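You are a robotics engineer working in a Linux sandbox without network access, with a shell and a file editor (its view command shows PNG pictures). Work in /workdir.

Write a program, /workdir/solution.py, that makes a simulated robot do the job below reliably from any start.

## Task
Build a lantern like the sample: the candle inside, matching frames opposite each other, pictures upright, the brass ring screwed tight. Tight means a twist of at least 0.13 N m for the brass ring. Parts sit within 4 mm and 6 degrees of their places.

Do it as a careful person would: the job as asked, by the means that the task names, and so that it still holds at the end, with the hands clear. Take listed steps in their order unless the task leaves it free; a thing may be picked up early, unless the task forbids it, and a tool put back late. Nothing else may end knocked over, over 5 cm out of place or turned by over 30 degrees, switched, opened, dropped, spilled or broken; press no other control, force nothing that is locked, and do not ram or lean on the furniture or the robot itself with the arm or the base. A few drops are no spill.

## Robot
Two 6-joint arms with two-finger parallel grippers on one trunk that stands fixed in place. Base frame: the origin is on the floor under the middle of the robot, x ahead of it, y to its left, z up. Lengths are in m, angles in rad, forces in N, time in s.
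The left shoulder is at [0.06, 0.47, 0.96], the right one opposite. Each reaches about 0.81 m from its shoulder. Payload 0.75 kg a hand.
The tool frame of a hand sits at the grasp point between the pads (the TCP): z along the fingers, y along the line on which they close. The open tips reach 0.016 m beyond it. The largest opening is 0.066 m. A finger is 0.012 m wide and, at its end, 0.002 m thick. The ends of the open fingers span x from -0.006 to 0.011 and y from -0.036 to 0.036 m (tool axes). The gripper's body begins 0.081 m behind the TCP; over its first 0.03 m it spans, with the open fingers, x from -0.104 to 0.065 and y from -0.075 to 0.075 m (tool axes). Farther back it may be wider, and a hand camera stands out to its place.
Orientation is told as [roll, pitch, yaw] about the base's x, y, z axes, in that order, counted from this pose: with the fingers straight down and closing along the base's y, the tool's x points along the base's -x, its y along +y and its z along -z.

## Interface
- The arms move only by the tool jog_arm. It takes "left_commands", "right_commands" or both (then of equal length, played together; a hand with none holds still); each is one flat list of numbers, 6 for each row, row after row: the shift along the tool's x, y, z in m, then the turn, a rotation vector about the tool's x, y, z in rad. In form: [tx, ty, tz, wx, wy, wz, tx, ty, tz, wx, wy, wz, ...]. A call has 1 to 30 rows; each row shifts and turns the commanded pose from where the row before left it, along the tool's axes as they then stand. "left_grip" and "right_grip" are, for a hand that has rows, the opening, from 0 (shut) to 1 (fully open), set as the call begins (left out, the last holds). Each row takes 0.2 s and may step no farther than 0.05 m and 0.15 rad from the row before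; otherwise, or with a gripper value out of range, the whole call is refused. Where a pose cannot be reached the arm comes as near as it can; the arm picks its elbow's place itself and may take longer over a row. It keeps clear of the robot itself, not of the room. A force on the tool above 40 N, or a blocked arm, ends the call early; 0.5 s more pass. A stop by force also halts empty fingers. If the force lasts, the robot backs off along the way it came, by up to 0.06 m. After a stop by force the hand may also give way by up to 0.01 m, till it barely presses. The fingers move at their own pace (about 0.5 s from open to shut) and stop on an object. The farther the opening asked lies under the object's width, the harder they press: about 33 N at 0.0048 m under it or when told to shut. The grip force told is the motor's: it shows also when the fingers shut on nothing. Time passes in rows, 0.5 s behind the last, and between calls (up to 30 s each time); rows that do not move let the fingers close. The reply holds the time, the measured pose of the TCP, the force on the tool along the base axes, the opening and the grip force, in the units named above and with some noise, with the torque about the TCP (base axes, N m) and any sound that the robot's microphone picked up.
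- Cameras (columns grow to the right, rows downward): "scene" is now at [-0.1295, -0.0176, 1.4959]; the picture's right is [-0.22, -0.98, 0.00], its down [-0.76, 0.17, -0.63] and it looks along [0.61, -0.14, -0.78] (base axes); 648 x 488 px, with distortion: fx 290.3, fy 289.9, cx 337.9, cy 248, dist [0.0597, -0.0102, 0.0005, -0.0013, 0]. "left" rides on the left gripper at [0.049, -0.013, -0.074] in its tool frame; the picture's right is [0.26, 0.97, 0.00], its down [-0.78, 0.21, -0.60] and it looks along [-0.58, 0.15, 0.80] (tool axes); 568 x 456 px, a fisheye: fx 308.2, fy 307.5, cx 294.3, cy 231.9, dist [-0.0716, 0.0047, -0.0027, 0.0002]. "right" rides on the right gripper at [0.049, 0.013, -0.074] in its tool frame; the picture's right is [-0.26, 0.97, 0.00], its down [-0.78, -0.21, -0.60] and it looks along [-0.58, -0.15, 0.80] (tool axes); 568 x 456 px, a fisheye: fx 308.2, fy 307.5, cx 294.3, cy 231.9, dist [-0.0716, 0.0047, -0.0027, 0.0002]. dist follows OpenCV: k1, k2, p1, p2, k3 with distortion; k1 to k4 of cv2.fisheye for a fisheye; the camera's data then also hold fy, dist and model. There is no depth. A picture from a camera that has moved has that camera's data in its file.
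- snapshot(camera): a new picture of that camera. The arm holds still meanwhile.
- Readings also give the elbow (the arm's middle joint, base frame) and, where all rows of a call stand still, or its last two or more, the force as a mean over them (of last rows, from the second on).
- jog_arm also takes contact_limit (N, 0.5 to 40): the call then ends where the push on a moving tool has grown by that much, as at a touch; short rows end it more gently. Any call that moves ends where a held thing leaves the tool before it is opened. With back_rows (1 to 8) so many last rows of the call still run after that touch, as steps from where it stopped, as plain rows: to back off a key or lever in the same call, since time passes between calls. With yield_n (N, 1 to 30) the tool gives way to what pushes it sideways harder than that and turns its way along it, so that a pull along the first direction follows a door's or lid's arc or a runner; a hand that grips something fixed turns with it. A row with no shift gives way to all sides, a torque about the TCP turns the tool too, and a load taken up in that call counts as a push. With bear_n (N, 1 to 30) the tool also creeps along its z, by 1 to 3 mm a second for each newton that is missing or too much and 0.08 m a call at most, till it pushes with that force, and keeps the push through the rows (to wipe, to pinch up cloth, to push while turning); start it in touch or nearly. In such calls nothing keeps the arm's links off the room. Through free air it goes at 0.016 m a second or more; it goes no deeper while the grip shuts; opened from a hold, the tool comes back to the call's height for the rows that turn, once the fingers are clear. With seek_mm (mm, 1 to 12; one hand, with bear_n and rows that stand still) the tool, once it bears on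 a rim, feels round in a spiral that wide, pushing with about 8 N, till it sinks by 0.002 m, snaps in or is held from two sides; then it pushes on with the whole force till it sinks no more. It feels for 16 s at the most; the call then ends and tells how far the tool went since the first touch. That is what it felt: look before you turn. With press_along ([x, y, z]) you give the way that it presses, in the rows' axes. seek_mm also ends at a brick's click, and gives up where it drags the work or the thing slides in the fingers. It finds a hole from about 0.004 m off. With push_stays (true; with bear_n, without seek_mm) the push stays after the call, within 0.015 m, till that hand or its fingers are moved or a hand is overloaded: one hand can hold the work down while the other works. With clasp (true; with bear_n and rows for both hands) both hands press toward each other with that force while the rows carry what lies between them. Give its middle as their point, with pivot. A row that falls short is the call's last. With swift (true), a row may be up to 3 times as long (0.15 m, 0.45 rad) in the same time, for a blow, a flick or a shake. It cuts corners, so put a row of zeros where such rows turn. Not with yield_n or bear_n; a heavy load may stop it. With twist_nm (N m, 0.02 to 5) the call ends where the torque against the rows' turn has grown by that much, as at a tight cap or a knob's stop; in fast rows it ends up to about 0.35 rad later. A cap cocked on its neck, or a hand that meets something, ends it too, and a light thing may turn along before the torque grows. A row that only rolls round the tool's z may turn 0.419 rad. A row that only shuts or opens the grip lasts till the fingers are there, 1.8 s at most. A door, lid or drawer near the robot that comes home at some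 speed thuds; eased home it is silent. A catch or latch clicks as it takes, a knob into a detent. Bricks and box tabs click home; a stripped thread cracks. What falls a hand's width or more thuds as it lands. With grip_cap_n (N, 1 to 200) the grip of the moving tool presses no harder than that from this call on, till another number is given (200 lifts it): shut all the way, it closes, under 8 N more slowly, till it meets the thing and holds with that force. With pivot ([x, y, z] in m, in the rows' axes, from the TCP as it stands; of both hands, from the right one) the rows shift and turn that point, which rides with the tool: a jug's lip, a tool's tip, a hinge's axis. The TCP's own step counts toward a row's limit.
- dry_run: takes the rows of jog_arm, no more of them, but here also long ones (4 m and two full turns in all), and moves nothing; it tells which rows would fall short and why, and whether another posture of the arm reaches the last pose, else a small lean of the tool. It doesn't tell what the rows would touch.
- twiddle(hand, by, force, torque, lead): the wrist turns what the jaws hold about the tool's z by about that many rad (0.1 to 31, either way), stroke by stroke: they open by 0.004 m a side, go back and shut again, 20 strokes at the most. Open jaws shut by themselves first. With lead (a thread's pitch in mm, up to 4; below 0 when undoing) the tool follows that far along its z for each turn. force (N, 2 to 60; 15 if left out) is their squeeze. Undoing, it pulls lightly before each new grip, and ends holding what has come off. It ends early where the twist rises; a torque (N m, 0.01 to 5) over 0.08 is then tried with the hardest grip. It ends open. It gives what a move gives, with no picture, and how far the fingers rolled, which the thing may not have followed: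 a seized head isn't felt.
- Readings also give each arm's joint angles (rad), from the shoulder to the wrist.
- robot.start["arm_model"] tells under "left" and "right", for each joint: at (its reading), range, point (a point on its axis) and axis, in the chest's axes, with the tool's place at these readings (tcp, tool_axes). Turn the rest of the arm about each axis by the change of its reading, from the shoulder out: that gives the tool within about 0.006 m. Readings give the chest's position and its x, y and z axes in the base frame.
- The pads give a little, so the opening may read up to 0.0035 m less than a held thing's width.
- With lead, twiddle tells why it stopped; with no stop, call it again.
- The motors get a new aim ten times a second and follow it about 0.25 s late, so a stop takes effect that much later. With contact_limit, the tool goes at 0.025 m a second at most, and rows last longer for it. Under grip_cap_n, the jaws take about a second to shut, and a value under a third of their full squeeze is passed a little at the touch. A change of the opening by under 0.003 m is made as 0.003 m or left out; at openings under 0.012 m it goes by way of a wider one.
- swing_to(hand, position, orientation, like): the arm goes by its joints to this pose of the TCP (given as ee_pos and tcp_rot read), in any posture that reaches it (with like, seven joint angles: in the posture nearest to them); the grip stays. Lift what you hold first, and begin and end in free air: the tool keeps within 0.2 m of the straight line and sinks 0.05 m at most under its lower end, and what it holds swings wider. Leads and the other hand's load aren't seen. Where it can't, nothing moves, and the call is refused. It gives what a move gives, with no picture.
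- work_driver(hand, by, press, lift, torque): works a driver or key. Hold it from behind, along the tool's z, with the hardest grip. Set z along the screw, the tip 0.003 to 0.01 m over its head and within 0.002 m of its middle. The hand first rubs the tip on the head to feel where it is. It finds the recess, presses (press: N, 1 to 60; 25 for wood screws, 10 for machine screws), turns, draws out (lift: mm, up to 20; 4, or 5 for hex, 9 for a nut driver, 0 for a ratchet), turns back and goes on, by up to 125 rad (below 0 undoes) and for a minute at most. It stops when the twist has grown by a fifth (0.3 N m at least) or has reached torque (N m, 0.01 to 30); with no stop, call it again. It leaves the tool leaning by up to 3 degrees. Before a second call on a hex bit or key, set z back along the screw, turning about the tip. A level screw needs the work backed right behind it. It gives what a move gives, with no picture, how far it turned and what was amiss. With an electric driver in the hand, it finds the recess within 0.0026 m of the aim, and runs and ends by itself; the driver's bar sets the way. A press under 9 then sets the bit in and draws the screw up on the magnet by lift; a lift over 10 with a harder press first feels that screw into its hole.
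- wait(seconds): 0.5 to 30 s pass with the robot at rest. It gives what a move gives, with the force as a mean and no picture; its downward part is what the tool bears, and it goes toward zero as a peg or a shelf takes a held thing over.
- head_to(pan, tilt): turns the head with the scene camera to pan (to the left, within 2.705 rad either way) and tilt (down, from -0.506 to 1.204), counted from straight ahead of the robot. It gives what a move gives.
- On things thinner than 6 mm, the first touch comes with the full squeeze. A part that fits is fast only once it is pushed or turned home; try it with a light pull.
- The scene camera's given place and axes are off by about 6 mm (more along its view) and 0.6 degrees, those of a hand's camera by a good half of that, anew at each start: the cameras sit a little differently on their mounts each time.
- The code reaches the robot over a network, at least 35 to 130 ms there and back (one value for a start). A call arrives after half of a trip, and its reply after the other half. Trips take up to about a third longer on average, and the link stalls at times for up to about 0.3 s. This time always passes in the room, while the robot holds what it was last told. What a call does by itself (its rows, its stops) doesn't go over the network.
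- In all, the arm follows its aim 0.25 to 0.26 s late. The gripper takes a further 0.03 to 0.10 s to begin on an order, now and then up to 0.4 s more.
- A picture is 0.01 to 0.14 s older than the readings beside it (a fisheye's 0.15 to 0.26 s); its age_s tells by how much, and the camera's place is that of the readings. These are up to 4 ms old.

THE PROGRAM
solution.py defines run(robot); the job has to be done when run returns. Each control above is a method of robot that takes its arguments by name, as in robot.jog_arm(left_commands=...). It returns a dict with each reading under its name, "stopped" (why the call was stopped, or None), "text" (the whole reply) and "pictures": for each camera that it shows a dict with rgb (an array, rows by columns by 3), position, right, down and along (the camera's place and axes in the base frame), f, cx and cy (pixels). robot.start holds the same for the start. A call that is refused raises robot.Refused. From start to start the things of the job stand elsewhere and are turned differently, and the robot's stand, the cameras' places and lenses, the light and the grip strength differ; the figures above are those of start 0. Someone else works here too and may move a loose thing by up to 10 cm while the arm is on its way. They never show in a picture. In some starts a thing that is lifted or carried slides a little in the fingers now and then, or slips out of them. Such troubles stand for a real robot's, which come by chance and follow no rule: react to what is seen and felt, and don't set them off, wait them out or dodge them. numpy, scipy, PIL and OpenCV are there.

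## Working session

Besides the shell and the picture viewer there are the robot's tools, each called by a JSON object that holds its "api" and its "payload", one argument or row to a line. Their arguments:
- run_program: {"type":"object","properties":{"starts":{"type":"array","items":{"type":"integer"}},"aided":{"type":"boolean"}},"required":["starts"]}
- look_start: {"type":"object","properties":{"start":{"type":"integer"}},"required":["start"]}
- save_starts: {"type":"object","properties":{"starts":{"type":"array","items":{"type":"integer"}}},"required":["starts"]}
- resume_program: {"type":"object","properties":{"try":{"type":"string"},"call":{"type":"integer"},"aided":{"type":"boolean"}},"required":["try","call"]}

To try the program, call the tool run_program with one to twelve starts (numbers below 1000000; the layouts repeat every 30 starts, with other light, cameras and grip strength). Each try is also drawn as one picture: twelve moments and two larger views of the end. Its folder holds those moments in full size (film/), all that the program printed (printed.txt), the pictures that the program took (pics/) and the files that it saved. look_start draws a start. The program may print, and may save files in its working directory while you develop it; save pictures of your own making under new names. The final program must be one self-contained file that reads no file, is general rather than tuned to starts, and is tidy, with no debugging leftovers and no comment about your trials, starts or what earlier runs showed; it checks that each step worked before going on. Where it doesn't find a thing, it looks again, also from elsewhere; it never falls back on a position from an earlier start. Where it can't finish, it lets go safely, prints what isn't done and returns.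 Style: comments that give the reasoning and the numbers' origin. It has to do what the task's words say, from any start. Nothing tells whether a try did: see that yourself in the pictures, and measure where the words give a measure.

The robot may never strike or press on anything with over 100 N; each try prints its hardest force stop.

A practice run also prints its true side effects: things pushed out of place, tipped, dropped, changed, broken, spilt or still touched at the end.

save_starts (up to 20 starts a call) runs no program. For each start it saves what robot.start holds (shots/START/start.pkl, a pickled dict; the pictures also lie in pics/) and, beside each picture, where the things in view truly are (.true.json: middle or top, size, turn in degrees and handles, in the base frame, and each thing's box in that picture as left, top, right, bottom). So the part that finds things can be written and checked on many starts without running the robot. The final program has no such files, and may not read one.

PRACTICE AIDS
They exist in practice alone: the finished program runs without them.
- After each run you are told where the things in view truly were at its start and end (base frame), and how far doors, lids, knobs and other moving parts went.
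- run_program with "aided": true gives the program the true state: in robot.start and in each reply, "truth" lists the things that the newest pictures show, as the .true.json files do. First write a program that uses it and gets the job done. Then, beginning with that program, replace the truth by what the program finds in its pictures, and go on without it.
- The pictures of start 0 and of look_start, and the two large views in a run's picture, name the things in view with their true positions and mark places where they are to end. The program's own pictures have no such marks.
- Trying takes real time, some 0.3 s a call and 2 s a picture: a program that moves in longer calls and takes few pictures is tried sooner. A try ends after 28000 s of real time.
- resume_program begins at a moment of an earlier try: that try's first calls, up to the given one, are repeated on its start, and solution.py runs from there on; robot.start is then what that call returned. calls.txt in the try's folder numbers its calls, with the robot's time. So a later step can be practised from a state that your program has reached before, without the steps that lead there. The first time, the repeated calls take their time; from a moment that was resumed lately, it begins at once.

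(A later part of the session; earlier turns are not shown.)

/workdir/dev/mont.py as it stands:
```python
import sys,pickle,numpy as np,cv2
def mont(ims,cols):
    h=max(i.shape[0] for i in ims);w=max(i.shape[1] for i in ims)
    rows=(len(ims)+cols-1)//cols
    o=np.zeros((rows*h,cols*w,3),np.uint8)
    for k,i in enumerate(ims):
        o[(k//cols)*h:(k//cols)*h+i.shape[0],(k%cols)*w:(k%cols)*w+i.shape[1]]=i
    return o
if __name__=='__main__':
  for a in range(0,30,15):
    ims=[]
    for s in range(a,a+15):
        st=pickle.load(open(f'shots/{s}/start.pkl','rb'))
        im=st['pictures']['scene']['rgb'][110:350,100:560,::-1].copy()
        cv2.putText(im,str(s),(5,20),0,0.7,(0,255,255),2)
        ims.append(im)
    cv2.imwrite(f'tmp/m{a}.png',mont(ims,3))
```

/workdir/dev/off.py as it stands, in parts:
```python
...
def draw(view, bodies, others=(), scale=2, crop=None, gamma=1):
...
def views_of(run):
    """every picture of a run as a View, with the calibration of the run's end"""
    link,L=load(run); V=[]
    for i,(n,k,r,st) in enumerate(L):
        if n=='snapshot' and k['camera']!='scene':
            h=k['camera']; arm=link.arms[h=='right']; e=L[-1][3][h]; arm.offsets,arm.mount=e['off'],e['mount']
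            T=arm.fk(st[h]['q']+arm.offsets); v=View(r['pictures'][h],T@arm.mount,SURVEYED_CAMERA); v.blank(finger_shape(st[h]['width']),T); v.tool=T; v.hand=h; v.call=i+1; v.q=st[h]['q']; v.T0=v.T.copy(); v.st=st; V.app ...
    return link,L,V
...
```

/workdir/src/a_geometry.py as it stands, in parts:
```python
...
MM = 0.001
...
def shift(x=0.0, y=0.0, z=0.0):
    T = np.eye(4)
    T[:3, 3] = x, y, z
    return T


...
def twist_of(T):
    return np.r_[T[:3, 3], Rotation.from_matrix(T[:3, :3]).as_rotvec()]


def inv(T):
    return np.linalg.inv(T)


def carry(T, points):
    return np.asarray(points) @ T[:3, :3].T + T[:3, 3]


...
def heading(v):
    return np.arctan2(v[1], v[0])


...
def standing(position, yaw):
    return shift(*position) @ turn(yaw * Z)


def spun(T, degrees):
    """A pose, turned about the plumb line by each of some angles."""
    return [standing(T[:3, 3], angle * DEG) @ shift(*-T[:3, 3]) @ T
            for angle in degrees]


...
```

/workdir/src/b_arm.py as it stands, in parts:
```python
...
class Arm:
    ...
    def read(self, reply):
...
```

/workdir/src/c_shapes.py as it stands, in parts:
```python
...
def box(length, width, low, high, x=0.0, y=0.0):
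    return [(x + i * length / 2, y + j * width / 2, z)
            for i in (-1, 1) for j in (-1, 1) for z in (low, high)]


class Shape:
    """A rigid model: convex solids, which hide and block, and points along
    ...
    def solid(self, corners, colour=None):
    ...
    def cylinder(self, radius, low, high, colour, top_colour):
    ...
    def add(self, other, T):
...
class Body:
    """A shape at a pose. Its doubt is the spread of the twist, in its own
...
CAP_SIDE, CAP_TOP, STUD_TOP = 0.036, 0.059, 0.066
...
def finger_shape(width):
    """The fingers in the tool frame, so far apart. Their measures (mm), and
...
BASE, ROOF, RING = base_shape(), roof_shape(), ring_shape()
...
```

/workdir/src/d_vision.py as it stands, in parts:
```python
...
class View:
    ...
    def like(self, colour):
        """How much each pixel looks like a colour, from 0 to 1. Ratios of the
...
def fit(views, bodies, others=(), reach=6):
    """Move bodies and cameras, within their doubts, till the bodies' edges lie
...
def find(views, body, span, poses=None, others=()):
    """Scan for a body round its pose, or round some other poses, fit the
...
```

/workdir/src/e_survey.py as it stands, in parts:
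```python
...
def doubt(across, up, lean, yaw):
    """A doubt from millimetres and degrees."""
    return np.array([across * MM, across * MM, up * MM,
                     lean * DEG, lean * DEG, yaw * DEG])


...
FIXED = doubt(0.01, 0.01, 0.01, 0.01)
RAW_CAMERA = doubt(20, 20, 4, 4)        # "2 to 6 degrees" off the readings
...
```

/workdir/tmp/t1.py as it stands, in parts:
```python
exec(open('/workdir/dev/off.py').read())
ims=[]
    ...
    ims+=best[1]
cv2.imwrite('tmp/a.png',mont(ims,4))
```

{"api": "run_program", "payload": {
  "starts": [30,39]
}}

```text
start 30: the program ran to its end; ended at 283 s after 193 calls; force stops 0; side effects: none; picture: runs/015_start30/film.png
truly, at the start (base frame, m): lantern base middle [0.422, -0.083, 0.763], turned 156.0 degrees; square post middle [0.377, 0.089, 0.815], turned -82.0 degrees; tree frame middle [0.365, 0.181, 0.814], turned -82.0 degrees; square post middle [0.429, 0.096, 0.815], turned -82.0 degrees; tree frame middle [0.416, 0.188, 0.814], turned -82.0 degrees; square post middle [0.48, 0.103, 0.815], turned -82.0 degrees; star frame middle [0.468, 0.195, 0.814], turned -82.0 degrees; square post middle [0.532, 0.11, 0.815], turned -82.0 degrees; star frame middle [0.52, 0.202, 0.814], turned -82.0 degrees; cream candle middle [0.471, -0.267, 0.786], turned -91.0 degrees; lantern roof middle [0.43, -0.392, 0.789], turned -91.0 degrees; brass ring middle [0.391, -0.266, 0.78], turned -91.0 degrees; slotted board middle [0.447, 0.157, 0.759], turned -82.0 degrees; lantern parts tray middle [0.43, -0.352, 0.755], turned -91.0 degrees
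truly, at the end (base frame, m): lantern base middle [0.422, -0.083, 0.763], turned 156.0 degrees; square post middle [0.377, 0.089, 0.815], turned -82.0 degrees; tree frame middle [0.365, 0.181, 0.814], turned -82.0 degrees; square post middle [0.429, 0.096, 0.815], turned -82.0 degrees; tree frame middle [0.416, 0.188, 0.814], turned -82.0 degrees; square post middle [0.48, 0.103, 0.815], turned -82.0 degrees; star frame middle [0.468, 0.195, 0.814], turned -82.0 degrees; square post middle [0.532, 0.11, 0.815], turned -82.0 degrees; star frame middle [0.52, 0.202, 0.814], turned -82.0 degrees; cream candle middle [0.472, -0.266, 0.786], turned -91.0 degrees; lantern roof middle [0.436, -0.387, 0.789], turned -91.0 degrees; brass ring middle [0.36, -0.411, 0.773], turned 99.0 degrees; lantern parts tray middle [0.432, -0.351, 0.755], turned -91.0 degrees; masking tape scrap middle [0.576, -0.368, 0.751], turned 131.0 degrees; sample lantern middle [0.438, -0.594, 0.877], turned -90.0 degrees; stirring stick middle [0.7, -0.505, 0.751], turned -8.0 degrees
truly, parts that move: bottom right frame tab turns from 0 (shut) to 100 (open) degrees: -0 at the start, -0 to -0 on the way, -0 at the end; bottom left frame tab turns from 0 (shut) to 100 (open) degrees: 92 at the start, 92 to 92 on the way, 92 at the end; lower right frame tab turns from 0 (shut) to 100 (open) degrees: -0 at the start, -0 to -0 on the way, -0 at the end

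start 39: the program ran to its end; ended at 283 s after 193 calls; force stops 0; side effects: none; picture: runs/015_start39/film.png
truly, at the start (base frame, m): lantern base middle [0.362, -0.048, 0.763], turned 69.0 degrees; square post middle [0.249, 0.127, 0.815], turned -91.0 degrees; tree frame middle [0.251, 0.22, 0.814], turned -91.0 degrees; square post middle [0.301, 0.125, 0.815], turned -91.0 degrees; tree frame middle [0.303, 0.218, 0.814], turned -91.0 degrees; square post middle [0.353, 0.124, 0.815], turned -91.0 degrees; star frame middle [0.355, 0.217, 0.814], turned -91.0 degrees; square post middle [0.405, 0.123, 0.815], turned -91.0 degrees; star frame middle [0.407, 0.216, 0.814], turned -91.0 degrees; cream candle middle [0.384, -0.201, 0.786], turned -92.0 degrees; lantern roof middle [0.34, -0.325, 0.789], turned -92.0 degrees; brass ring middle [0.304, -0.198, 0.78], turned -92.0 degrees; lantern parts tray middle [0.341, -0.285, 0.755], turned -92.0 degrees; slotted board middle [0.328, 0.183, 0.759], turned -91.0 degrees; masking tape scrap middle [0.476, -0.318, 0.751], turned 131.0 degrees; masking tape scrap middle [0.493, 0.221, 0.752], turned -155.0 degrees
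truly, at the end (base frame, m): lantern base middle [0.362, -0.048, 0.763], turned 69.0 degrees; square post middle [0.249, 0.127, 0.815], turned -91.0 degrees; tree frame middle [0.251, 0.22, 0.814], turned -91.0 degrees; square post middle [0.301, 0.125, 0.815], turned -91.0 degrees; tree frame middle [0.303, 0.218, 0.814], turned -91.0 degrees; square post middle [0.353, 0.124, 0.815], turned -91.0 degrees; star frame middle [0.355, 0.217, 0.814], turned -91.0 degrees; square post middle [0.405, 0.123, 0.815], turned -91.0 degrees; star frame middle [0.407, 0.216, 0.814], turned -91.0 degrees; cream candle middle [0.388, -0.2, 0.786], turned -92.0 degrees; lantern roof middle [0.362, -0.308, 0.789], turned -98.0 degrees; brass ring middle [0.362, -0.308, 0.839], turned 141.0 degrees; lantern parts tray middle [0.345, -0.283, 0.755], turned -92.0 degrees; masking tape scrap middle [0.476, -0.318, 0.751], turned 131.0 degrees; sample lantern middle [0.335, -0.554, 0.877], turned -65.0 degrees; bottom right frame tab middle [0.598, -0.161, 0.764], turned to -0.0 degrees (shut 0.0, open 100.0)
truly, parts that move: bottom right frame tab turns from 0 (shut) to 100 (open) degrees: -0 at the start, -0 to -0 on the way, -0 at the end; lower right frame tab turns from 0 (shut) to 100 (open) degrees: -0 at the start, -0 to -0 on the way, -0 at the end; bottom left frame tab turns from 0 (shut) to 100 (open) degrees: 92 at the start, 92 to 92 on the way, 92 at the end
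```

```bash
cd /workdir; cat runs/015_start39/notes.txt; head -40 runs/015_start30/notes.txt
```

```text
[5] first 0.9055440055593857 [ 0.37 -0.05  0.75]
[8] calib 0.96
[11] calib 0.88
[14] calib 0.79
[17] calib 0.88
[20] calib 0.89
[24] calib 0.96
[27] search roof 0.82 [ 338.09 -321.08  754.47]
[30] search sample 0.82 [ 334.29 -550.94  896.53]
[33] search candle 0.56 [ 381.99 -197.66  753.61]
[36] ring spot [ 301.42 -193.36  766.  ] 0.56
[42] ring 0.77 [ 302.08 -194.39  776.47] 0.43736998144610295
[46] measure ring 0.67 [  0.53   0.58  -0.1    3.11   3.11 -14.67]
[49] take miss [ 0.47 -0.    0.    2.18 -0.91  4.27]
[50] width 0.005 33.4
[57] see 0.38 [-0.18  0.06  0.75  0.18 67.95  0.73] 0.87 [-0.32 -0.12  0.51  3.04 -2.14 -0.57] rel [   0.68   -0.29   29.62  -79.61   31.56 2481.52]
[63] see 0.34 [ 0.03 -0.07 -0.25  0.23  6.52  0.65] 0.81 [ 0.33 -0.19  0.12 -0.83 -1.85  0.76] rel [  -0.86    0.27   16.23   -2.49   -0.68 2483.52]
[65] hover [ 0.02  0.19  8.55  4.98 -3.49 -5.9 ] [-0.8 -0.9  1.2]
[66] down [ 0.3  -1.36  2.84 -2.98 -0.36 -0.36] [-0.4  0.1  7.8]
[70] see 0.43 [ -0.24   0.06   2.48   4.36 -46.94   3.04] 0.8 [ 0.62  0.62 -0.46  0.25 -0.18  4.54] rel [   0.06    0.54    5.48   59.96  -21.38 2479.06]
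[71] turn 0 1 [  -0.     -1.43    3.12   -7.89   -2.48 -520.78] lag 3.4 [3.9 3.8 1.4] [-0.15  0.2   0.08] 0.005 -1.51
[72] turn 0 2 [   -0.55    -1.39     3.07    -4.68     3.53 -1044.53] lag 3.1 [4.9 2.4 1.4] [-0.06  0.21 -0.02] 0.005 -0.95
[73] turn 0 3 [   -0.82    -1.46     3.1    -10.59     0.   -1566.69] lag 4.6 [2.3 1.1 1.5] [-0.06  0.    0.02] 0.005 -0.38
[74] turn 0 4 [   -0.84    -1.43     2.96    -6.82    -4.38 -2088.05] lag 6.3 [4.  0.6 0. ] [-0.04  0.03 -0.03] 0.005 0.22
[75] turn 0 5 [   -1.14    -1.66     2.43    -1.28    -3.51 -2613.91] lag 3.9 [-5.3 -3.5  7.9] [-0.09  0.2  -0.01] 0.005 0.81
[76] turn 0 6 [  -1.39   -1.44    2.48    7.42    7.73 3141.2 ] lag -0.8 [-4.6 -4.5  2.6] [ 0.16 -0.03  0.07] 0.005 1.38
[80] see 0.49 [  0.5   -0.8   -1.51   2.82 -17.81   2.31] 0.83 [  1.26   1.56   0.66   3.5    1.08 -12.12] rel [   0.74   -1.73    0.31   -2.13  -24.69 -650.61]
[88] turn 1 1 [  -1.22   -2.25    5.34   -7.9     0.35 -521.61] lag 2.6 [1.3 0.8 7.3] [-0.19  0.24  0.12] 0.0047 -1.5
[89] turn 1 2 [   -1.44    -3.       5.14    -8.72     0.59 -1043.3 ] lag 4.5 [ 2.9 -0.7  6.2] [-0.16  0.3   0.05] 0.0047 -0.96
[90] turn 1 3 [   -1.31    -2.73     5.06   -13.68    -1.27 -1562.63] lag 8.8 [3.7 0.3 7.6] [-0.14  0.32  0.  ] 0.0047 -0.38
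[91] turn 1 4 [   -0.65    -2.62     4.99   -10.58    -5.73 -2083.06] lag 11.3 [3.4 1.5 5.1] [-0.11  0.3   0.04] 0.0047 0.22
[92] turn 1 5 [   -0.51    -3.38     4.69    -3.06    -9.44 -2615.56] lag 1.9 [-7.5 -3.7  8.7] [0.15 0.01 0.01] 0.0047 0.82
[93] turn 1 6 [   -0.15    -4.24     4.73    -4.38   -26.77 -3134.96] lag 5.0 [-6.2 -2.8  9.5] [ 0.18 -0.04  0.01] 0.0047 1.37
[97] see 0.44 [  0.32   0.7   -0.35 -14.02  -6.65  -8.33] 0.83 [ 3.79  3.03 -0.12 -4.58 -0.42 -7.76] rel [  -0.24    0.32    4.52    2.17   -8.91 -649.13]
[105] turn 2 1 [  -1.37   -0.76    4.15   -5.71    3.06 -515.19] lag 8.9 [2.9 0.9 5.3] [-0.22  0.22  0.12] 0.0047 -1.5
[106] turn 2 2 [   -1.09    -1.06     4.05    -6.17    -2.05 -1039.99] lag 7.5 [2.9 1.1 5.2] [-0.17  0.25  0.09] 0.0047 -0.96
[107] turn 2 3 [   -0.68    -1.64     3.87    -8.95     5.24 -1564.79] lag 6.7 [2.3 0.3 4.7] [-0.1   0.32  0.01] 0.0047 -0.36
[108] turn 2 4 [   -0.19    -1.84     3.73    -9.91    -6.19 -2083.6 ] lag 10.7 [5.3 3.  2.3] [-0.07  0.25 -0.01] 0.0047 0.22
[109] turn 2 5 [    0.46    -2.5      3.43    -2.39   -12.99 -2609.66] lag 7.5 [-6.9 -2.6  6.8] [ 0.17 -0.03  0.02] 0.0047 0.81
[110] turn 2 6 [    0.81    -3.07     3.39    -0.89   -13.74 -3135.78] lag 5.0 [-4.6 -1.5  4.8] [0.18 0.06 0.  ] 0.0047 1.38
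[114] see 0.45 [  0.71   0.65   0.91   4.01 -28.49   1.38] 0.85 [  2.61   2.83  -0.     4.33  -0.34 -16.01] rel [  -0.23    0.46    4.41    1.87  -33.82 -622.24]
[122] turn 3 1 [  -1.55   -1.05    4.58   -9.02    0.39 -526.79] lag -2.4 [1.4 0.3 3.6] [-0.11  0.18  0.05] 0.0047 -1.49
[123] turn 3 2 [   -1.68    -1.26     4.46    -5.74     4.35 -1036.09] lag 11.6 [ 1.7 -1.1  5.4] [-0.12  0.29  0.04] 0.0047 -0.95
[124] turn 3 3 [   -0.76    -1.84     4.7     -8.09    -8.04 -1563.35] lag 7.4 [4.2 1.6 4.1] [-0.15  0.24  0.06] 0.0047 -0.38
[125] turn 3 4 [   -0.06    -1.33     4.33    -4.79    -9.18 -2087.9 ] lag 6.1 [3.  1.8 6.1] [-0.04  0.26 -0.02] 0.0047 0.22
[126] turn 3 5 [    0.02    -2.67     4.15    -2.78   -11.61 -2612.49] lag 4.8 [-6.  -4.3  6.8] [ 0.16 -0.04  0.07] 0.0047 0.82
[127] turn 3 6 [    0.28    -3.27     4.1     -0.23   -13.31 -3132.87] lag 7.9 [-5.6 -4.6  8.4] [ 0.16 -0.05  0.04] 0.0047 1.38
[131] see 0.43 [  0.27   1.05   0.73   0.2  -23.57   1.79] 0.84 [ 3.16  2.87 -0.04 -0.09 -0.13 -8.37] rel [  -0.46    0.73    4.86   -0.62  -25.57 -610.23]
[139] turn 4 1 [  -1.81   -0.21    4.13   -6.07    1.01 -518.01] lag 6.1 [2.9 0.  5.5] [-0.26  0.25  0.1 ] 0.005 -1.5
[140] turn 4 2 [   -0.87    -0.       4.19    -6.39     0.83 -1035.88] lag 11.8 [4.6 1.4 3.9] [-0.16  0.24  0.1 ] 0.005 -0.96
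[141] turn 4 3 [   -0.54    -0.93     3.95    -5.4     -1.89 -1561.25] lag 9.7 [2.6 1.9 5. ] [-0.17  0.26  0.02] 0.005 -0.37
[142] turn 4 4 [    0.72    -1.18     3.88    -5.71    -4.34 -2086.86] lag 7.4 [3.9 1.5 2.8] [0.01 0.15 0.05] 0.005 0.23
[143] turn 4 5 [    1.73    -2.12     3.87     1.93   -10.13 -2612.37] lag 4.9 [-5.6 -0.5  5.1] [0.18 0.05 0.01] 0.005 0.82
[144] turn 4 6 [    1.77    -3.29     3.65     3.44   -18.41 -3134.06] lag 6.5 [-6.3 -1.6  7.1] [0.16 0.12 0.01] 0.005 1.38
[148] see 0.41 [  1.61   1.19   0.82   9.28 -50.98   5.46] 0.83 [  3.07   3.18   0.03   0.32   2.4  -28.88] rel [  -0.47    0.6     4.46    5.89  -56.72 -579.17]
[156] turn 5 1 [  -2.2    -0.41    4.42   -2.99   -0.39 -517.08] lag 6.7 [2.7 0.3 5.9] [-0.21  0.2   0.1 ] 0.005 -1.49
[157] turn 5 2 [   -1.57    -0.5      4.48    -7.56     3.2  -1035.09] lag 12.7 [ 2.9 -0.8  4.6] [-0.19  0.22  0.06] 0.005 -0.95
[158] turn 5 3 [   -0.71    -1.22     4.31    -5.14    -1.26 -1563.52] lag 7.5 [4.5 2.2 4. ] [-0.12  0.26  0.03] 0.005 -0.37
[159] turn 5 4 [    0.66    -1.65     4.09    -1.59    -6.59 -2082.  ] lag 12.0 [3.1 2.2 2.2] [0.01 0.01 0.02] 0.005 0.22
[160] turn 5 5 [    1.57    -2.76     4.15    -3.39   -16.72 -2603.68] lag 13.3 [-8.3 -2.   8. ] [ 0.07  0.08 -0.01] 0.005 0.81
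[161] turn 5 6 [    1.72    -3.78     3.75    10.78   -19.78 -3130.55] lag 9.8 [-5.4 -1.2  6.8] [ 0.15 -0.08  0.03] 0.005 1.37
[165] see 0.44 [  1.86   1.38   0.    -2.61 -36.87  -1.55] 0.84 [  3.65   3.56  -0.57   1.83   0.22 -27.73] rel [  -0.59    0.74    4.41   -2.88  -36.42 -552.25]
[173] turn 6 1 [  -0.39   -1.29    6.03   -5.1    -2.34 -517.46] lag 6.5 [2.7 1.5 5.4] [-0.1   0.22  0.08] 0.0019 -1.49
[174] turn 6 2 [   -0.49    -1.89     6.08    -5.37    -3.01 -1036.63] lag 10.8 [4.9 0.5 5.6] [-0.12  0.22  0.07] 0.0019 -0.95
[175] turn 6 3 [   -0.88    -2.       6.     -10.21    -2.64 -1563.  ] lag 8.2 [5.4 2.4 5.6] [-0.06  0.27  0.01] 0.0019 -0.36
[176] turn 6 4 [   -1.05    -2.05     5.94    -7.17    -8.85 -2081.26] lag 12.8 [5.  1.  3.3] [-0.13  0.11  0.04] 0.0019 0.22
[177] turn 6 5 [   -1.4     -2.21     5.55    -3.22   -11.57 -2606.28] lag 11.0 [-6.1 -4.4  8.8] [ 0.13 -0.13  0.04] 0.0019 0.81
[178] turn 6 6 [   -1.44    -1.98     5.41    -5.04   -16.54 -3136.3 ] lag 4.3 [-4.7 -5.5  8.8] [ 0.2  -0.01  0.03] 0.0019 1.38
[182] see 0.47 [ -0.72  -0.01  -2.91  -3.6  -34.97  -0.52] 0.85 [ 1.93  1.28  0.65 -2.25 -2.23 -3.6 ] rel [  -0.04    0.1     1.83   -5.05  -39.44 -555.64]
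[5] first 0.9617765064706436 [ 0.43 -0.1   0.75]
[8] calib 0.96
[11] calib 0.91
[14] calib 0.82
[17] calib 0.9
[20] calib 0.96
[24] calib 0.96
[27] search roof 0.93 [ 436.04 -386.1   756.92]
[30] search sample 0.8 [ 447.35 -588.2   898.26]
[33] search candle 0.54 [ 477.18 -261.05  754.04]
[36] ring spot [ 396.97 -258.56  766.  ] 0.66
[42] ring 0.79 [ 396.48 -260.4   778.22] 0.3175102534656813
[46] measure ring 0.68 [  0.31   0.49   0.01   0.02   2.52 -19.29]
[49] take miss [-0.31 -0.53 -0.91  1.38 -3.36 -3.64]
[50] width 0.0051 32.7
[57] see 0.27 [ 2.98 -0.65  0.14 -8.33 -4.95 -0.54] 0.88 [ 0.29  0.03 -0.52  3.35  0.9  -2.29] rel [  -2.85    2.39   30.51    2.96   -9.25 2280.27]
[63] see 0.31 [-0.01 -0.39  0.7  -2.49 54.96 -1.28] 0.88 [-0.19  0.14  0.04 -0.43 -0.18  0.88] rel [  -0.03    0.06   16.63  -63.26   22.41 2276.54]
[65] hover [ 0.31  1.17 10.07  3.08 -3.58  0.23] [-0.9  0.8  5. ]
[66] down [ -1.99  -2.26   8.92 -11.74  11.67   4.97] [-0.7 -1.5 18.9]
[70] see 0.32 [ -0.2    0.19   1.06  10.3  -43.42   2.54] 0.88 [ 0.82 -0.24 -0.05  0.12 -0.61  2.26] rel [   2.8    -0.07    9.85   27.04  -24.81 2286.82]
[71] turn 0 1 [  -2.2    -2.36    8.43  -22.57    5.3  -523.65] lag 1.1 [3.5 0.1 9.4] [-0.08  0.24  0.12] 0.0048 -1.65
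[72] turn 0 2 [   -3.5     -2.3      8.63   -27.55     2.15 -1045.21] lag 3.3 [ 4.2 -1.7  9.7] [-0.03  0.25  0.01] 0.0048 -1.12
[73] turn 0 3 [   -4.53    -0.46     8.65   -26.66     0.45 -1572.52] lag -0.7 [ 3.6 -2.9 10.1] [-0.04  0.28  0.01] 0.0048 -0.57
[74] turn 0 4 [   -4.06    -0.27     8.47   -23.54    -8.6  -2095.05] lag -0.3 [ 1.6 -3.2  8.9] [-0.04  0.23 -0.01] 0.0048 -0.01
[75] turn 0 5 [   -3.43     0.11     8.49   -14.31    -9.14 -2611.39] lag 6.5 [-12.3  -6.1  14.5] [ 0.05 -0.03  0.03] 0.0048 0.55
[76] turn 0 6 [   -1.61    -0.98     8.44    -9.51   -15.52 -3140.9 ] lag 0.2 [-11.2  -4.8  14.7] [ 0.05 -0.05  0.02] 0.0048 1.11
[80] see 0.29 [-0.23  0.18  0.84 -2.72 14.79 -0.31] 0.83 [ 6.22  5.29 -0.23  1.28 -0.54 -5.88] rel [  -3.9    -5.33    9.51   12.18    1.83 -855.63]
[88] turn 1 1 [  -0.08   -0.72   -1.02   -3.6     0.02 -520.05] lag 3.7 [ 7.6  2.3 -3. ] [-0.06  0.19  0.04] 0.0 -1.64
[89] turn 1 2 [    0.53     0.08    -1.02    -1.38     3.12 -1041.1 ] lag 6.2 [ 8.7  0.6 -2.1] [0.02 0.16 0.03] 0.0 -1.11
[90] turn 1 3 [    0.32    -0.27    -2.12     0.23    -1.22 -1567.6 ] lag 3.1 [ 5.8 -0.2 -3.1] [ 0.04 -0.02 -0.02] 0.0 -0.56
[91] turn 1 4 [   -0.01     0.99    -0.59    -3.56    -2.09 -2092.82] lag 1.6 [ 4.2  0.7 -4. ] [ 0.12 -0.17 -0.03] 0.0 0.0
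[92] turn 1 5 [   -0.29    -0.27    -0.46    -5.61    -6.58 -2613.84] lag 4.0 [-5.6 -0.6  0.9] [ 0.09 -0.1   0.  ] 0.0 0.56
[93] turn 1 6 [   -0.11    -0.13    -0.54    -0.46    -6.47 -3135.56] lag 5.8 [-7.1 -2.1  0.5] [ 0.1  -0.15  0.  ] 0.0 1.12
[97] see 0.0 [-0.03 -0.   -0.01  0.   -0.07  0.  ] 0.81 [-0.04 -0.37  0.54 -8.73 -4.33  6.68] rel [   0.95    0.1    -0.86   12.08    1.96 -856.72]
[105] turn 2 1 [  -0.67   -0.14   -1.3    -4.9    -5.28 -523.77] lag 0.1 [ 7.8  1.3 -2.3] [-0.03  0.08  0.06] 0.0 -1.64
[106] turn 2 2 [    0.04     0.32    -1.08    -5.38     1.47 -1044.33] lag 3.1 [ 8.5  1.2 -2.6] [0.   0.18 0.  ] 0.0 -1.11
[107] turn 2 3 [   -0.36    -0.02    -1.71    -5.49    -0.89 -1566.73] lag 4.3 [ 7.2  1.2 -1.5] [ 0.    0.17 -0.02] 0.0 -0.56
[108] turn 2 4 [    0.65     0.59    -1.21    -0.74    -5.31 -2086.77] lag 7.5 [ 3.2 -0.1 -3. ] [ 0.06 -0.15  0.  ] 0.0 -0.01
[109] turn 2 5 [    0.07    -0.49    -0.5     -3.1     -5.74 -2609.98] lag 7.9 [-5.8 -1.7  0.6] [ 0.1  -0.15 -0.05] 0.0 0.56
[110] turn 2 6 [    0.4     -1.65    -0.26     3.23   -11.58 -3136.04] lag 5.1 [-7.3 -1.5  0. ] [ 0.05 -0.17  0.01] 0.0 1.11
```

View /workdir/runs/015_start39/film.png

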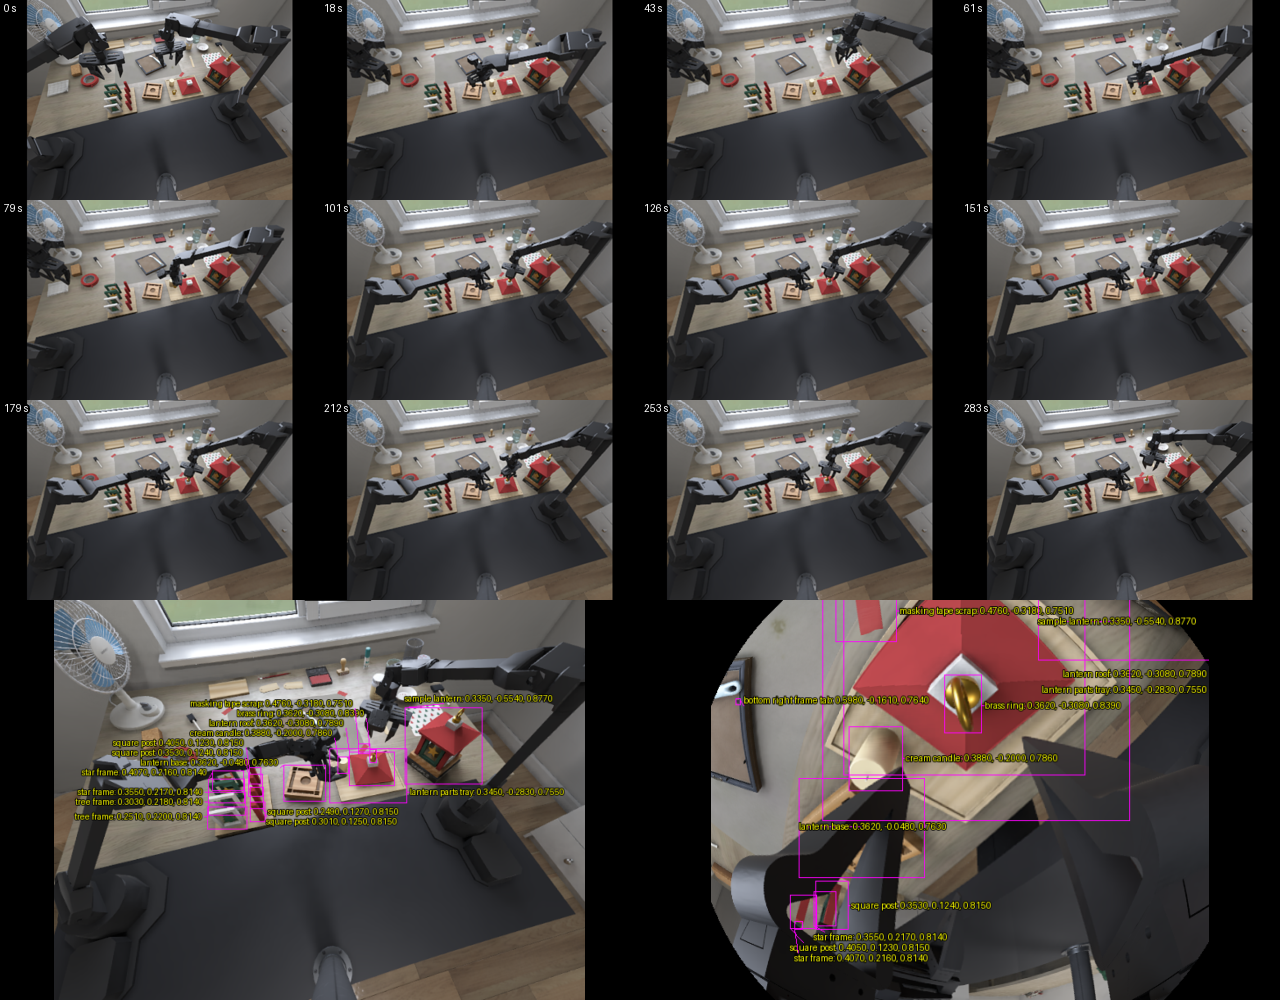

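```bash
cd /workdir; cat > tmp/t2.py <<'E'
exec(open('/workdir/dev/off.py').read())
ims=[]
for run,n in (('015_start39',18),('015_start30',6)):
    link,L,V=views_of(run)
    for v in [v for v in V if v.hand=='left'][:n]:
        im=(255*((v.rgb-6).clip(0,255)/255)**.7).astype(np.uint8)[...,::-1]
        if not ims or v.call<60:
            w=v.like('white')*cv2.blur(v.like('red'),(41,41)); y,x=np.unravel_index(cv2.blur(w,(15,15)).argmax(),w.shape)
        c=cv2.resize(im[max(y-40,0):y+70,x-50:x+50][::-1,::-1],None,fx=3,fy=3,interpolation=cv2.INTER_CUBIC); cv2.putText(c,str(v.call),(3,14),0,.5,(0,255,255)); ims.append(c)
    while len(ims)%6: ims.append(ims[-1]*0)
cv2.imwrite('tmp/a.png',mont(ims,6))
ims=[]
for run in ('015_start39','015_start30'):
    link,L,V=views_of(run)
    for v in [v for v in V if v.hand=='right' and v.call>50][:4]:
        ims.append(cv2.resize((255*((v.rgb-6).clip(0,255)/255)**.7).astype(np.uint8)[40:300,170:430,::-1],None,fx=1.8,fy=1.8,interpolation=cv2.INTER_CUBIC))
cv2.imwrite('tmp/b.png',mont(ims,4))
E
python3 tmp/t2.py
```

```text
(no output)
```

View /workdir/tmp/a.png

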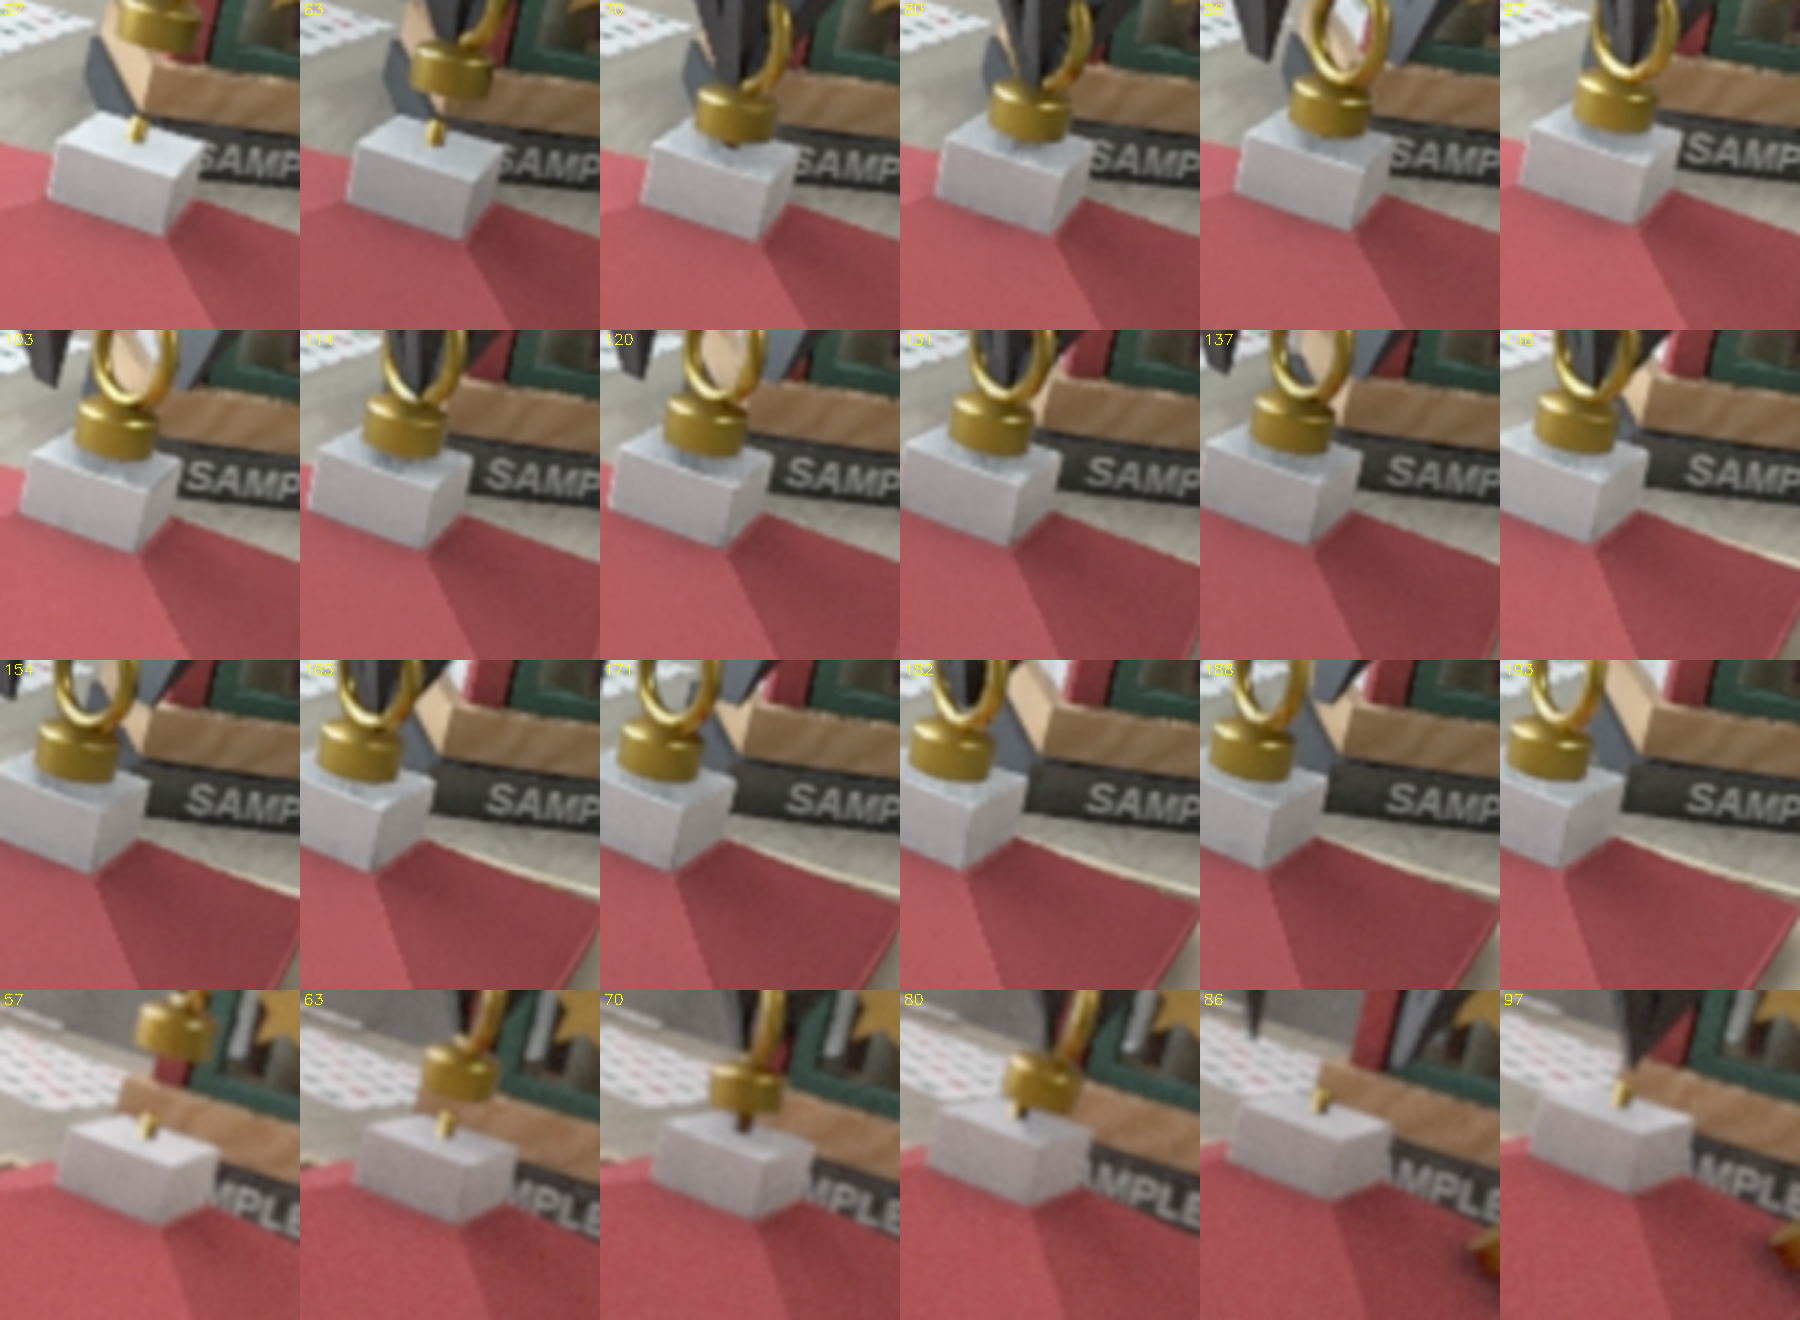

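View /workdir/tmp/b.png

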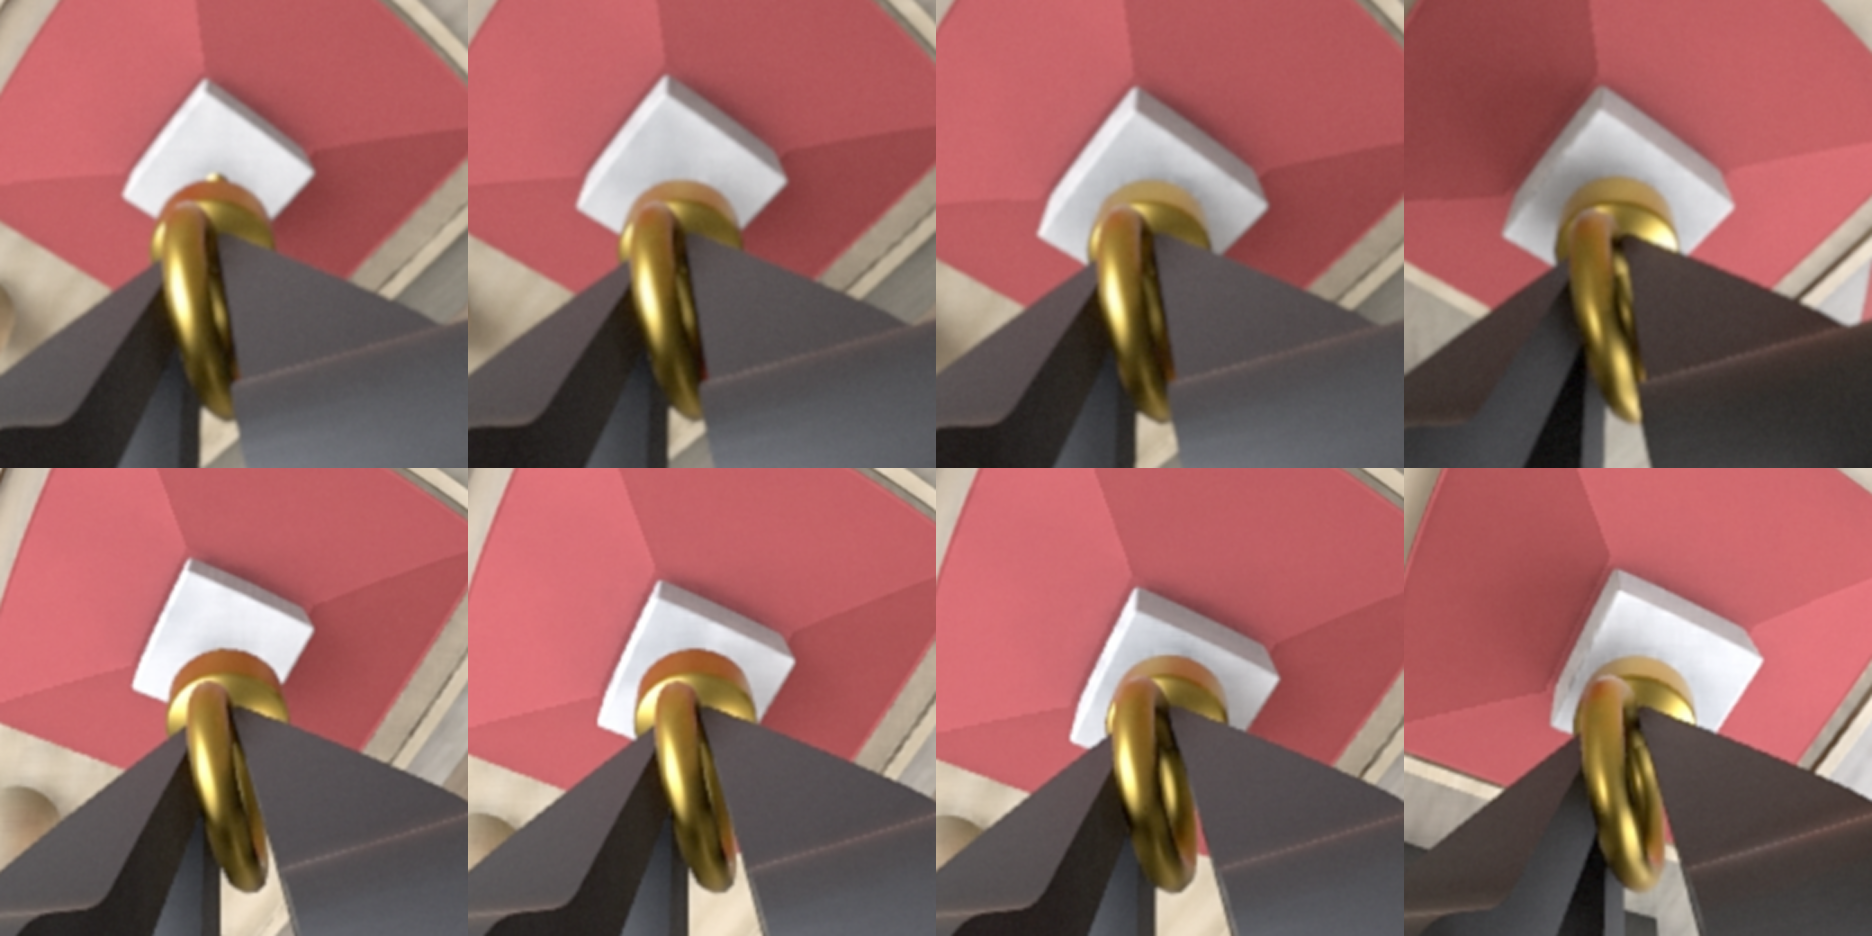

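```bash
cd /workdir; cat > tmp/t2.py <<'E'
exec(open('/workdir/dev/off.py').read())
ims=[]
for run,n in (('015_start39',18),('015_start30',4)):
    link,L,V=views_of(run); roof=None
    for v in [v for v in V if v.hand=='left'][:n]:
        th={n:T for n,T,_ in v.st['things']}
        if roof is None:
            roof=Body('roof',ROOF,th['roof'],FIXED); v.doubt=RAW_CAMERA; T0=v.T; find([v],roof,.06,spun(roof.T,(-6,0,6))); v.T=th['roof']@inv(roof.T)@v.T; roof.T=th['roof']; D=inv(T0)@v.T
        else: v.T=v.T@D
        v.doubt=FIXED; roof.doubt=doubt(5,1,.3,5); find([v],roof,.008)
        r=v.st['right']; held=r['width']<.02
        T=r['tool']@r['hold']; yaw=heading(T[:,0])
        best=[]
        for h in ((30,) if v.call<60 else (16,) if v.call<66 else (2,6,9)):
            ring=Body('ring',RING,standing(carry(roof.T,(CAP_TOP+h*MM)*Z),yaw),doubt(.5 if v.call>66 and n>4 else 2,4,1,5))
            others=[Body('f',finger_shape(r['width']),r['tool']),roof]
            for k in (6,4): fit([v],[ring],others,k)
            best.append((ring.support,h,ring))
        ring=max(best)[2]
        print(v.call,held,'roof %.2f ring %.2f'%(roof.support,ring.support),twist_of(inv(roof.T@shift(z=CAP_TOP))@ring.T)*1e3,'tcp z',round((r['tool'][2,3]-th['roof'][2,3]-CAP_TOP)*1e3,1))
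        if len(ims)<4 or v.call>180 or n==4: ims.append(draw(v,[ring],others,5,450,.7)[::-1,::-1].copy() if 0 else draw(v,[ring,Body('cap',Shape().solid(box(CAP_SIDE,CAP_SIDE,.04,CAP_TOP),'white').add(Shape().cylinder(.0025,CAP_TOP,STUD_TOP,'brass','brass'),np.eye(4)),roof.T)],others[:1],5,500,.7)[::-1,::-1])
cv2.imwrite('tmp/a.png',mont(ims,4))
E
python3 tmp/t2.py
```

```text
57 True roof 0.81 ring 0.64 [   1.94   -0.31   32.26  -27.91    3.89 2432.47] tcp z 63.0
63 True roof 0.83 ring 0.72 [   0.17   -0.56   18.89    2.9     8.06 2377.08] tcp z 49.5
70 True roof 0.83 ring 0.65 [  -0.05   -0.18    5.54   -1.75    3.47 2342.31] tcp z 35.7
80 True roof 0.82 ring 0.67 [  -0.41   -0.21    3.82   12.54    6.94 -671.34] tcp z 35.7
86 False roof 0.83 ring 0.73 [  -0.36   -0.22    3.95  -33.7   -13.46 2480.02] tcp z 38.8
97 True roof 0.79 ring 0.68 [  -0.06   -0.13    3.49   10.8    -2.4  -591.47] tcp z 37.9
103 False roof 0.81 ring 0.76 [  -0.38   -0.09    3.82  -30.07   -7.1  2538.23] tcp z 37.5
114 True roof 0.79 ring 0.71 [  -0.13   -0.01    3.44   16.7     4.49 -599.06] tcp z 36.7
120 False roof 0.79 ring 0.73 [  -0.34   -0.25    3.38  -24.08  -12.22 2514.76] tcp z 37.9
131 True roof 0.77 ring 0.69 [   0.02   -0.07    2.89   12.91  -15.3  -575.89] tcp z 37.3
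137 False roof 0.77 ring 0.76 [  -0.08   -0.16    3.01  -19.04  -21.48 2565.07] tcp z 37.5
148 True roof 0.77 ring 0.67 [  -0.06   -0.15    1.98   16.41    2.41 -537.48] tcp z 36.8
154 False roof 0.75 ring 0.75 [  -0.08   -0.22    2.22   -8.29  -21.7  2599.89] tcp z 37.6
165 True roof 0.72 ring 0.68 [  -0.03   -0.09    1.52   10.62   -4.64 -490.7 ] tcp z 37.0
171 False roof 0.72 ring 0.76 [  -0.1    -0.07    1.63  -12.23  -23.77 2634.18] tcp z 38.0
182 True roof 0.72 ring 0.67 [  -0.02   -0.1     1.15   31.79   -1.21 -617.3 ] tcp z 38.6
188 False roof 0.73 ring 0.75 [  -0.16   -0.08    1.4   -16.8   -29.94 2568.48] tcp z 37.0
193 False roof 0.73 ring 0.74 [  -0.17   -0.09    1.39  -32.05  -29.37 2605.8 ] tcp z 117.2
57 True roof 0.88 ring 0.58 [  -1.51   -0.9    29.7   -13.63  -28.09 2364.29] tcp z 61.1
63 True roof 0.86 ring 0.52 [  -0.69   -1.28   15.61    1.48  -10.32 2354.74] tcp z 47.1
70 True roof 0.86 ring 0.46 [   1.21   -0.65    8.04   14.59  -13.67 2248.06] tcp z 39.0
80 True roof 0.79 ring 0.52 [  -3.6    -3.01    5.93   46.47  -18.17 -643.06] tcp z 38.7
```

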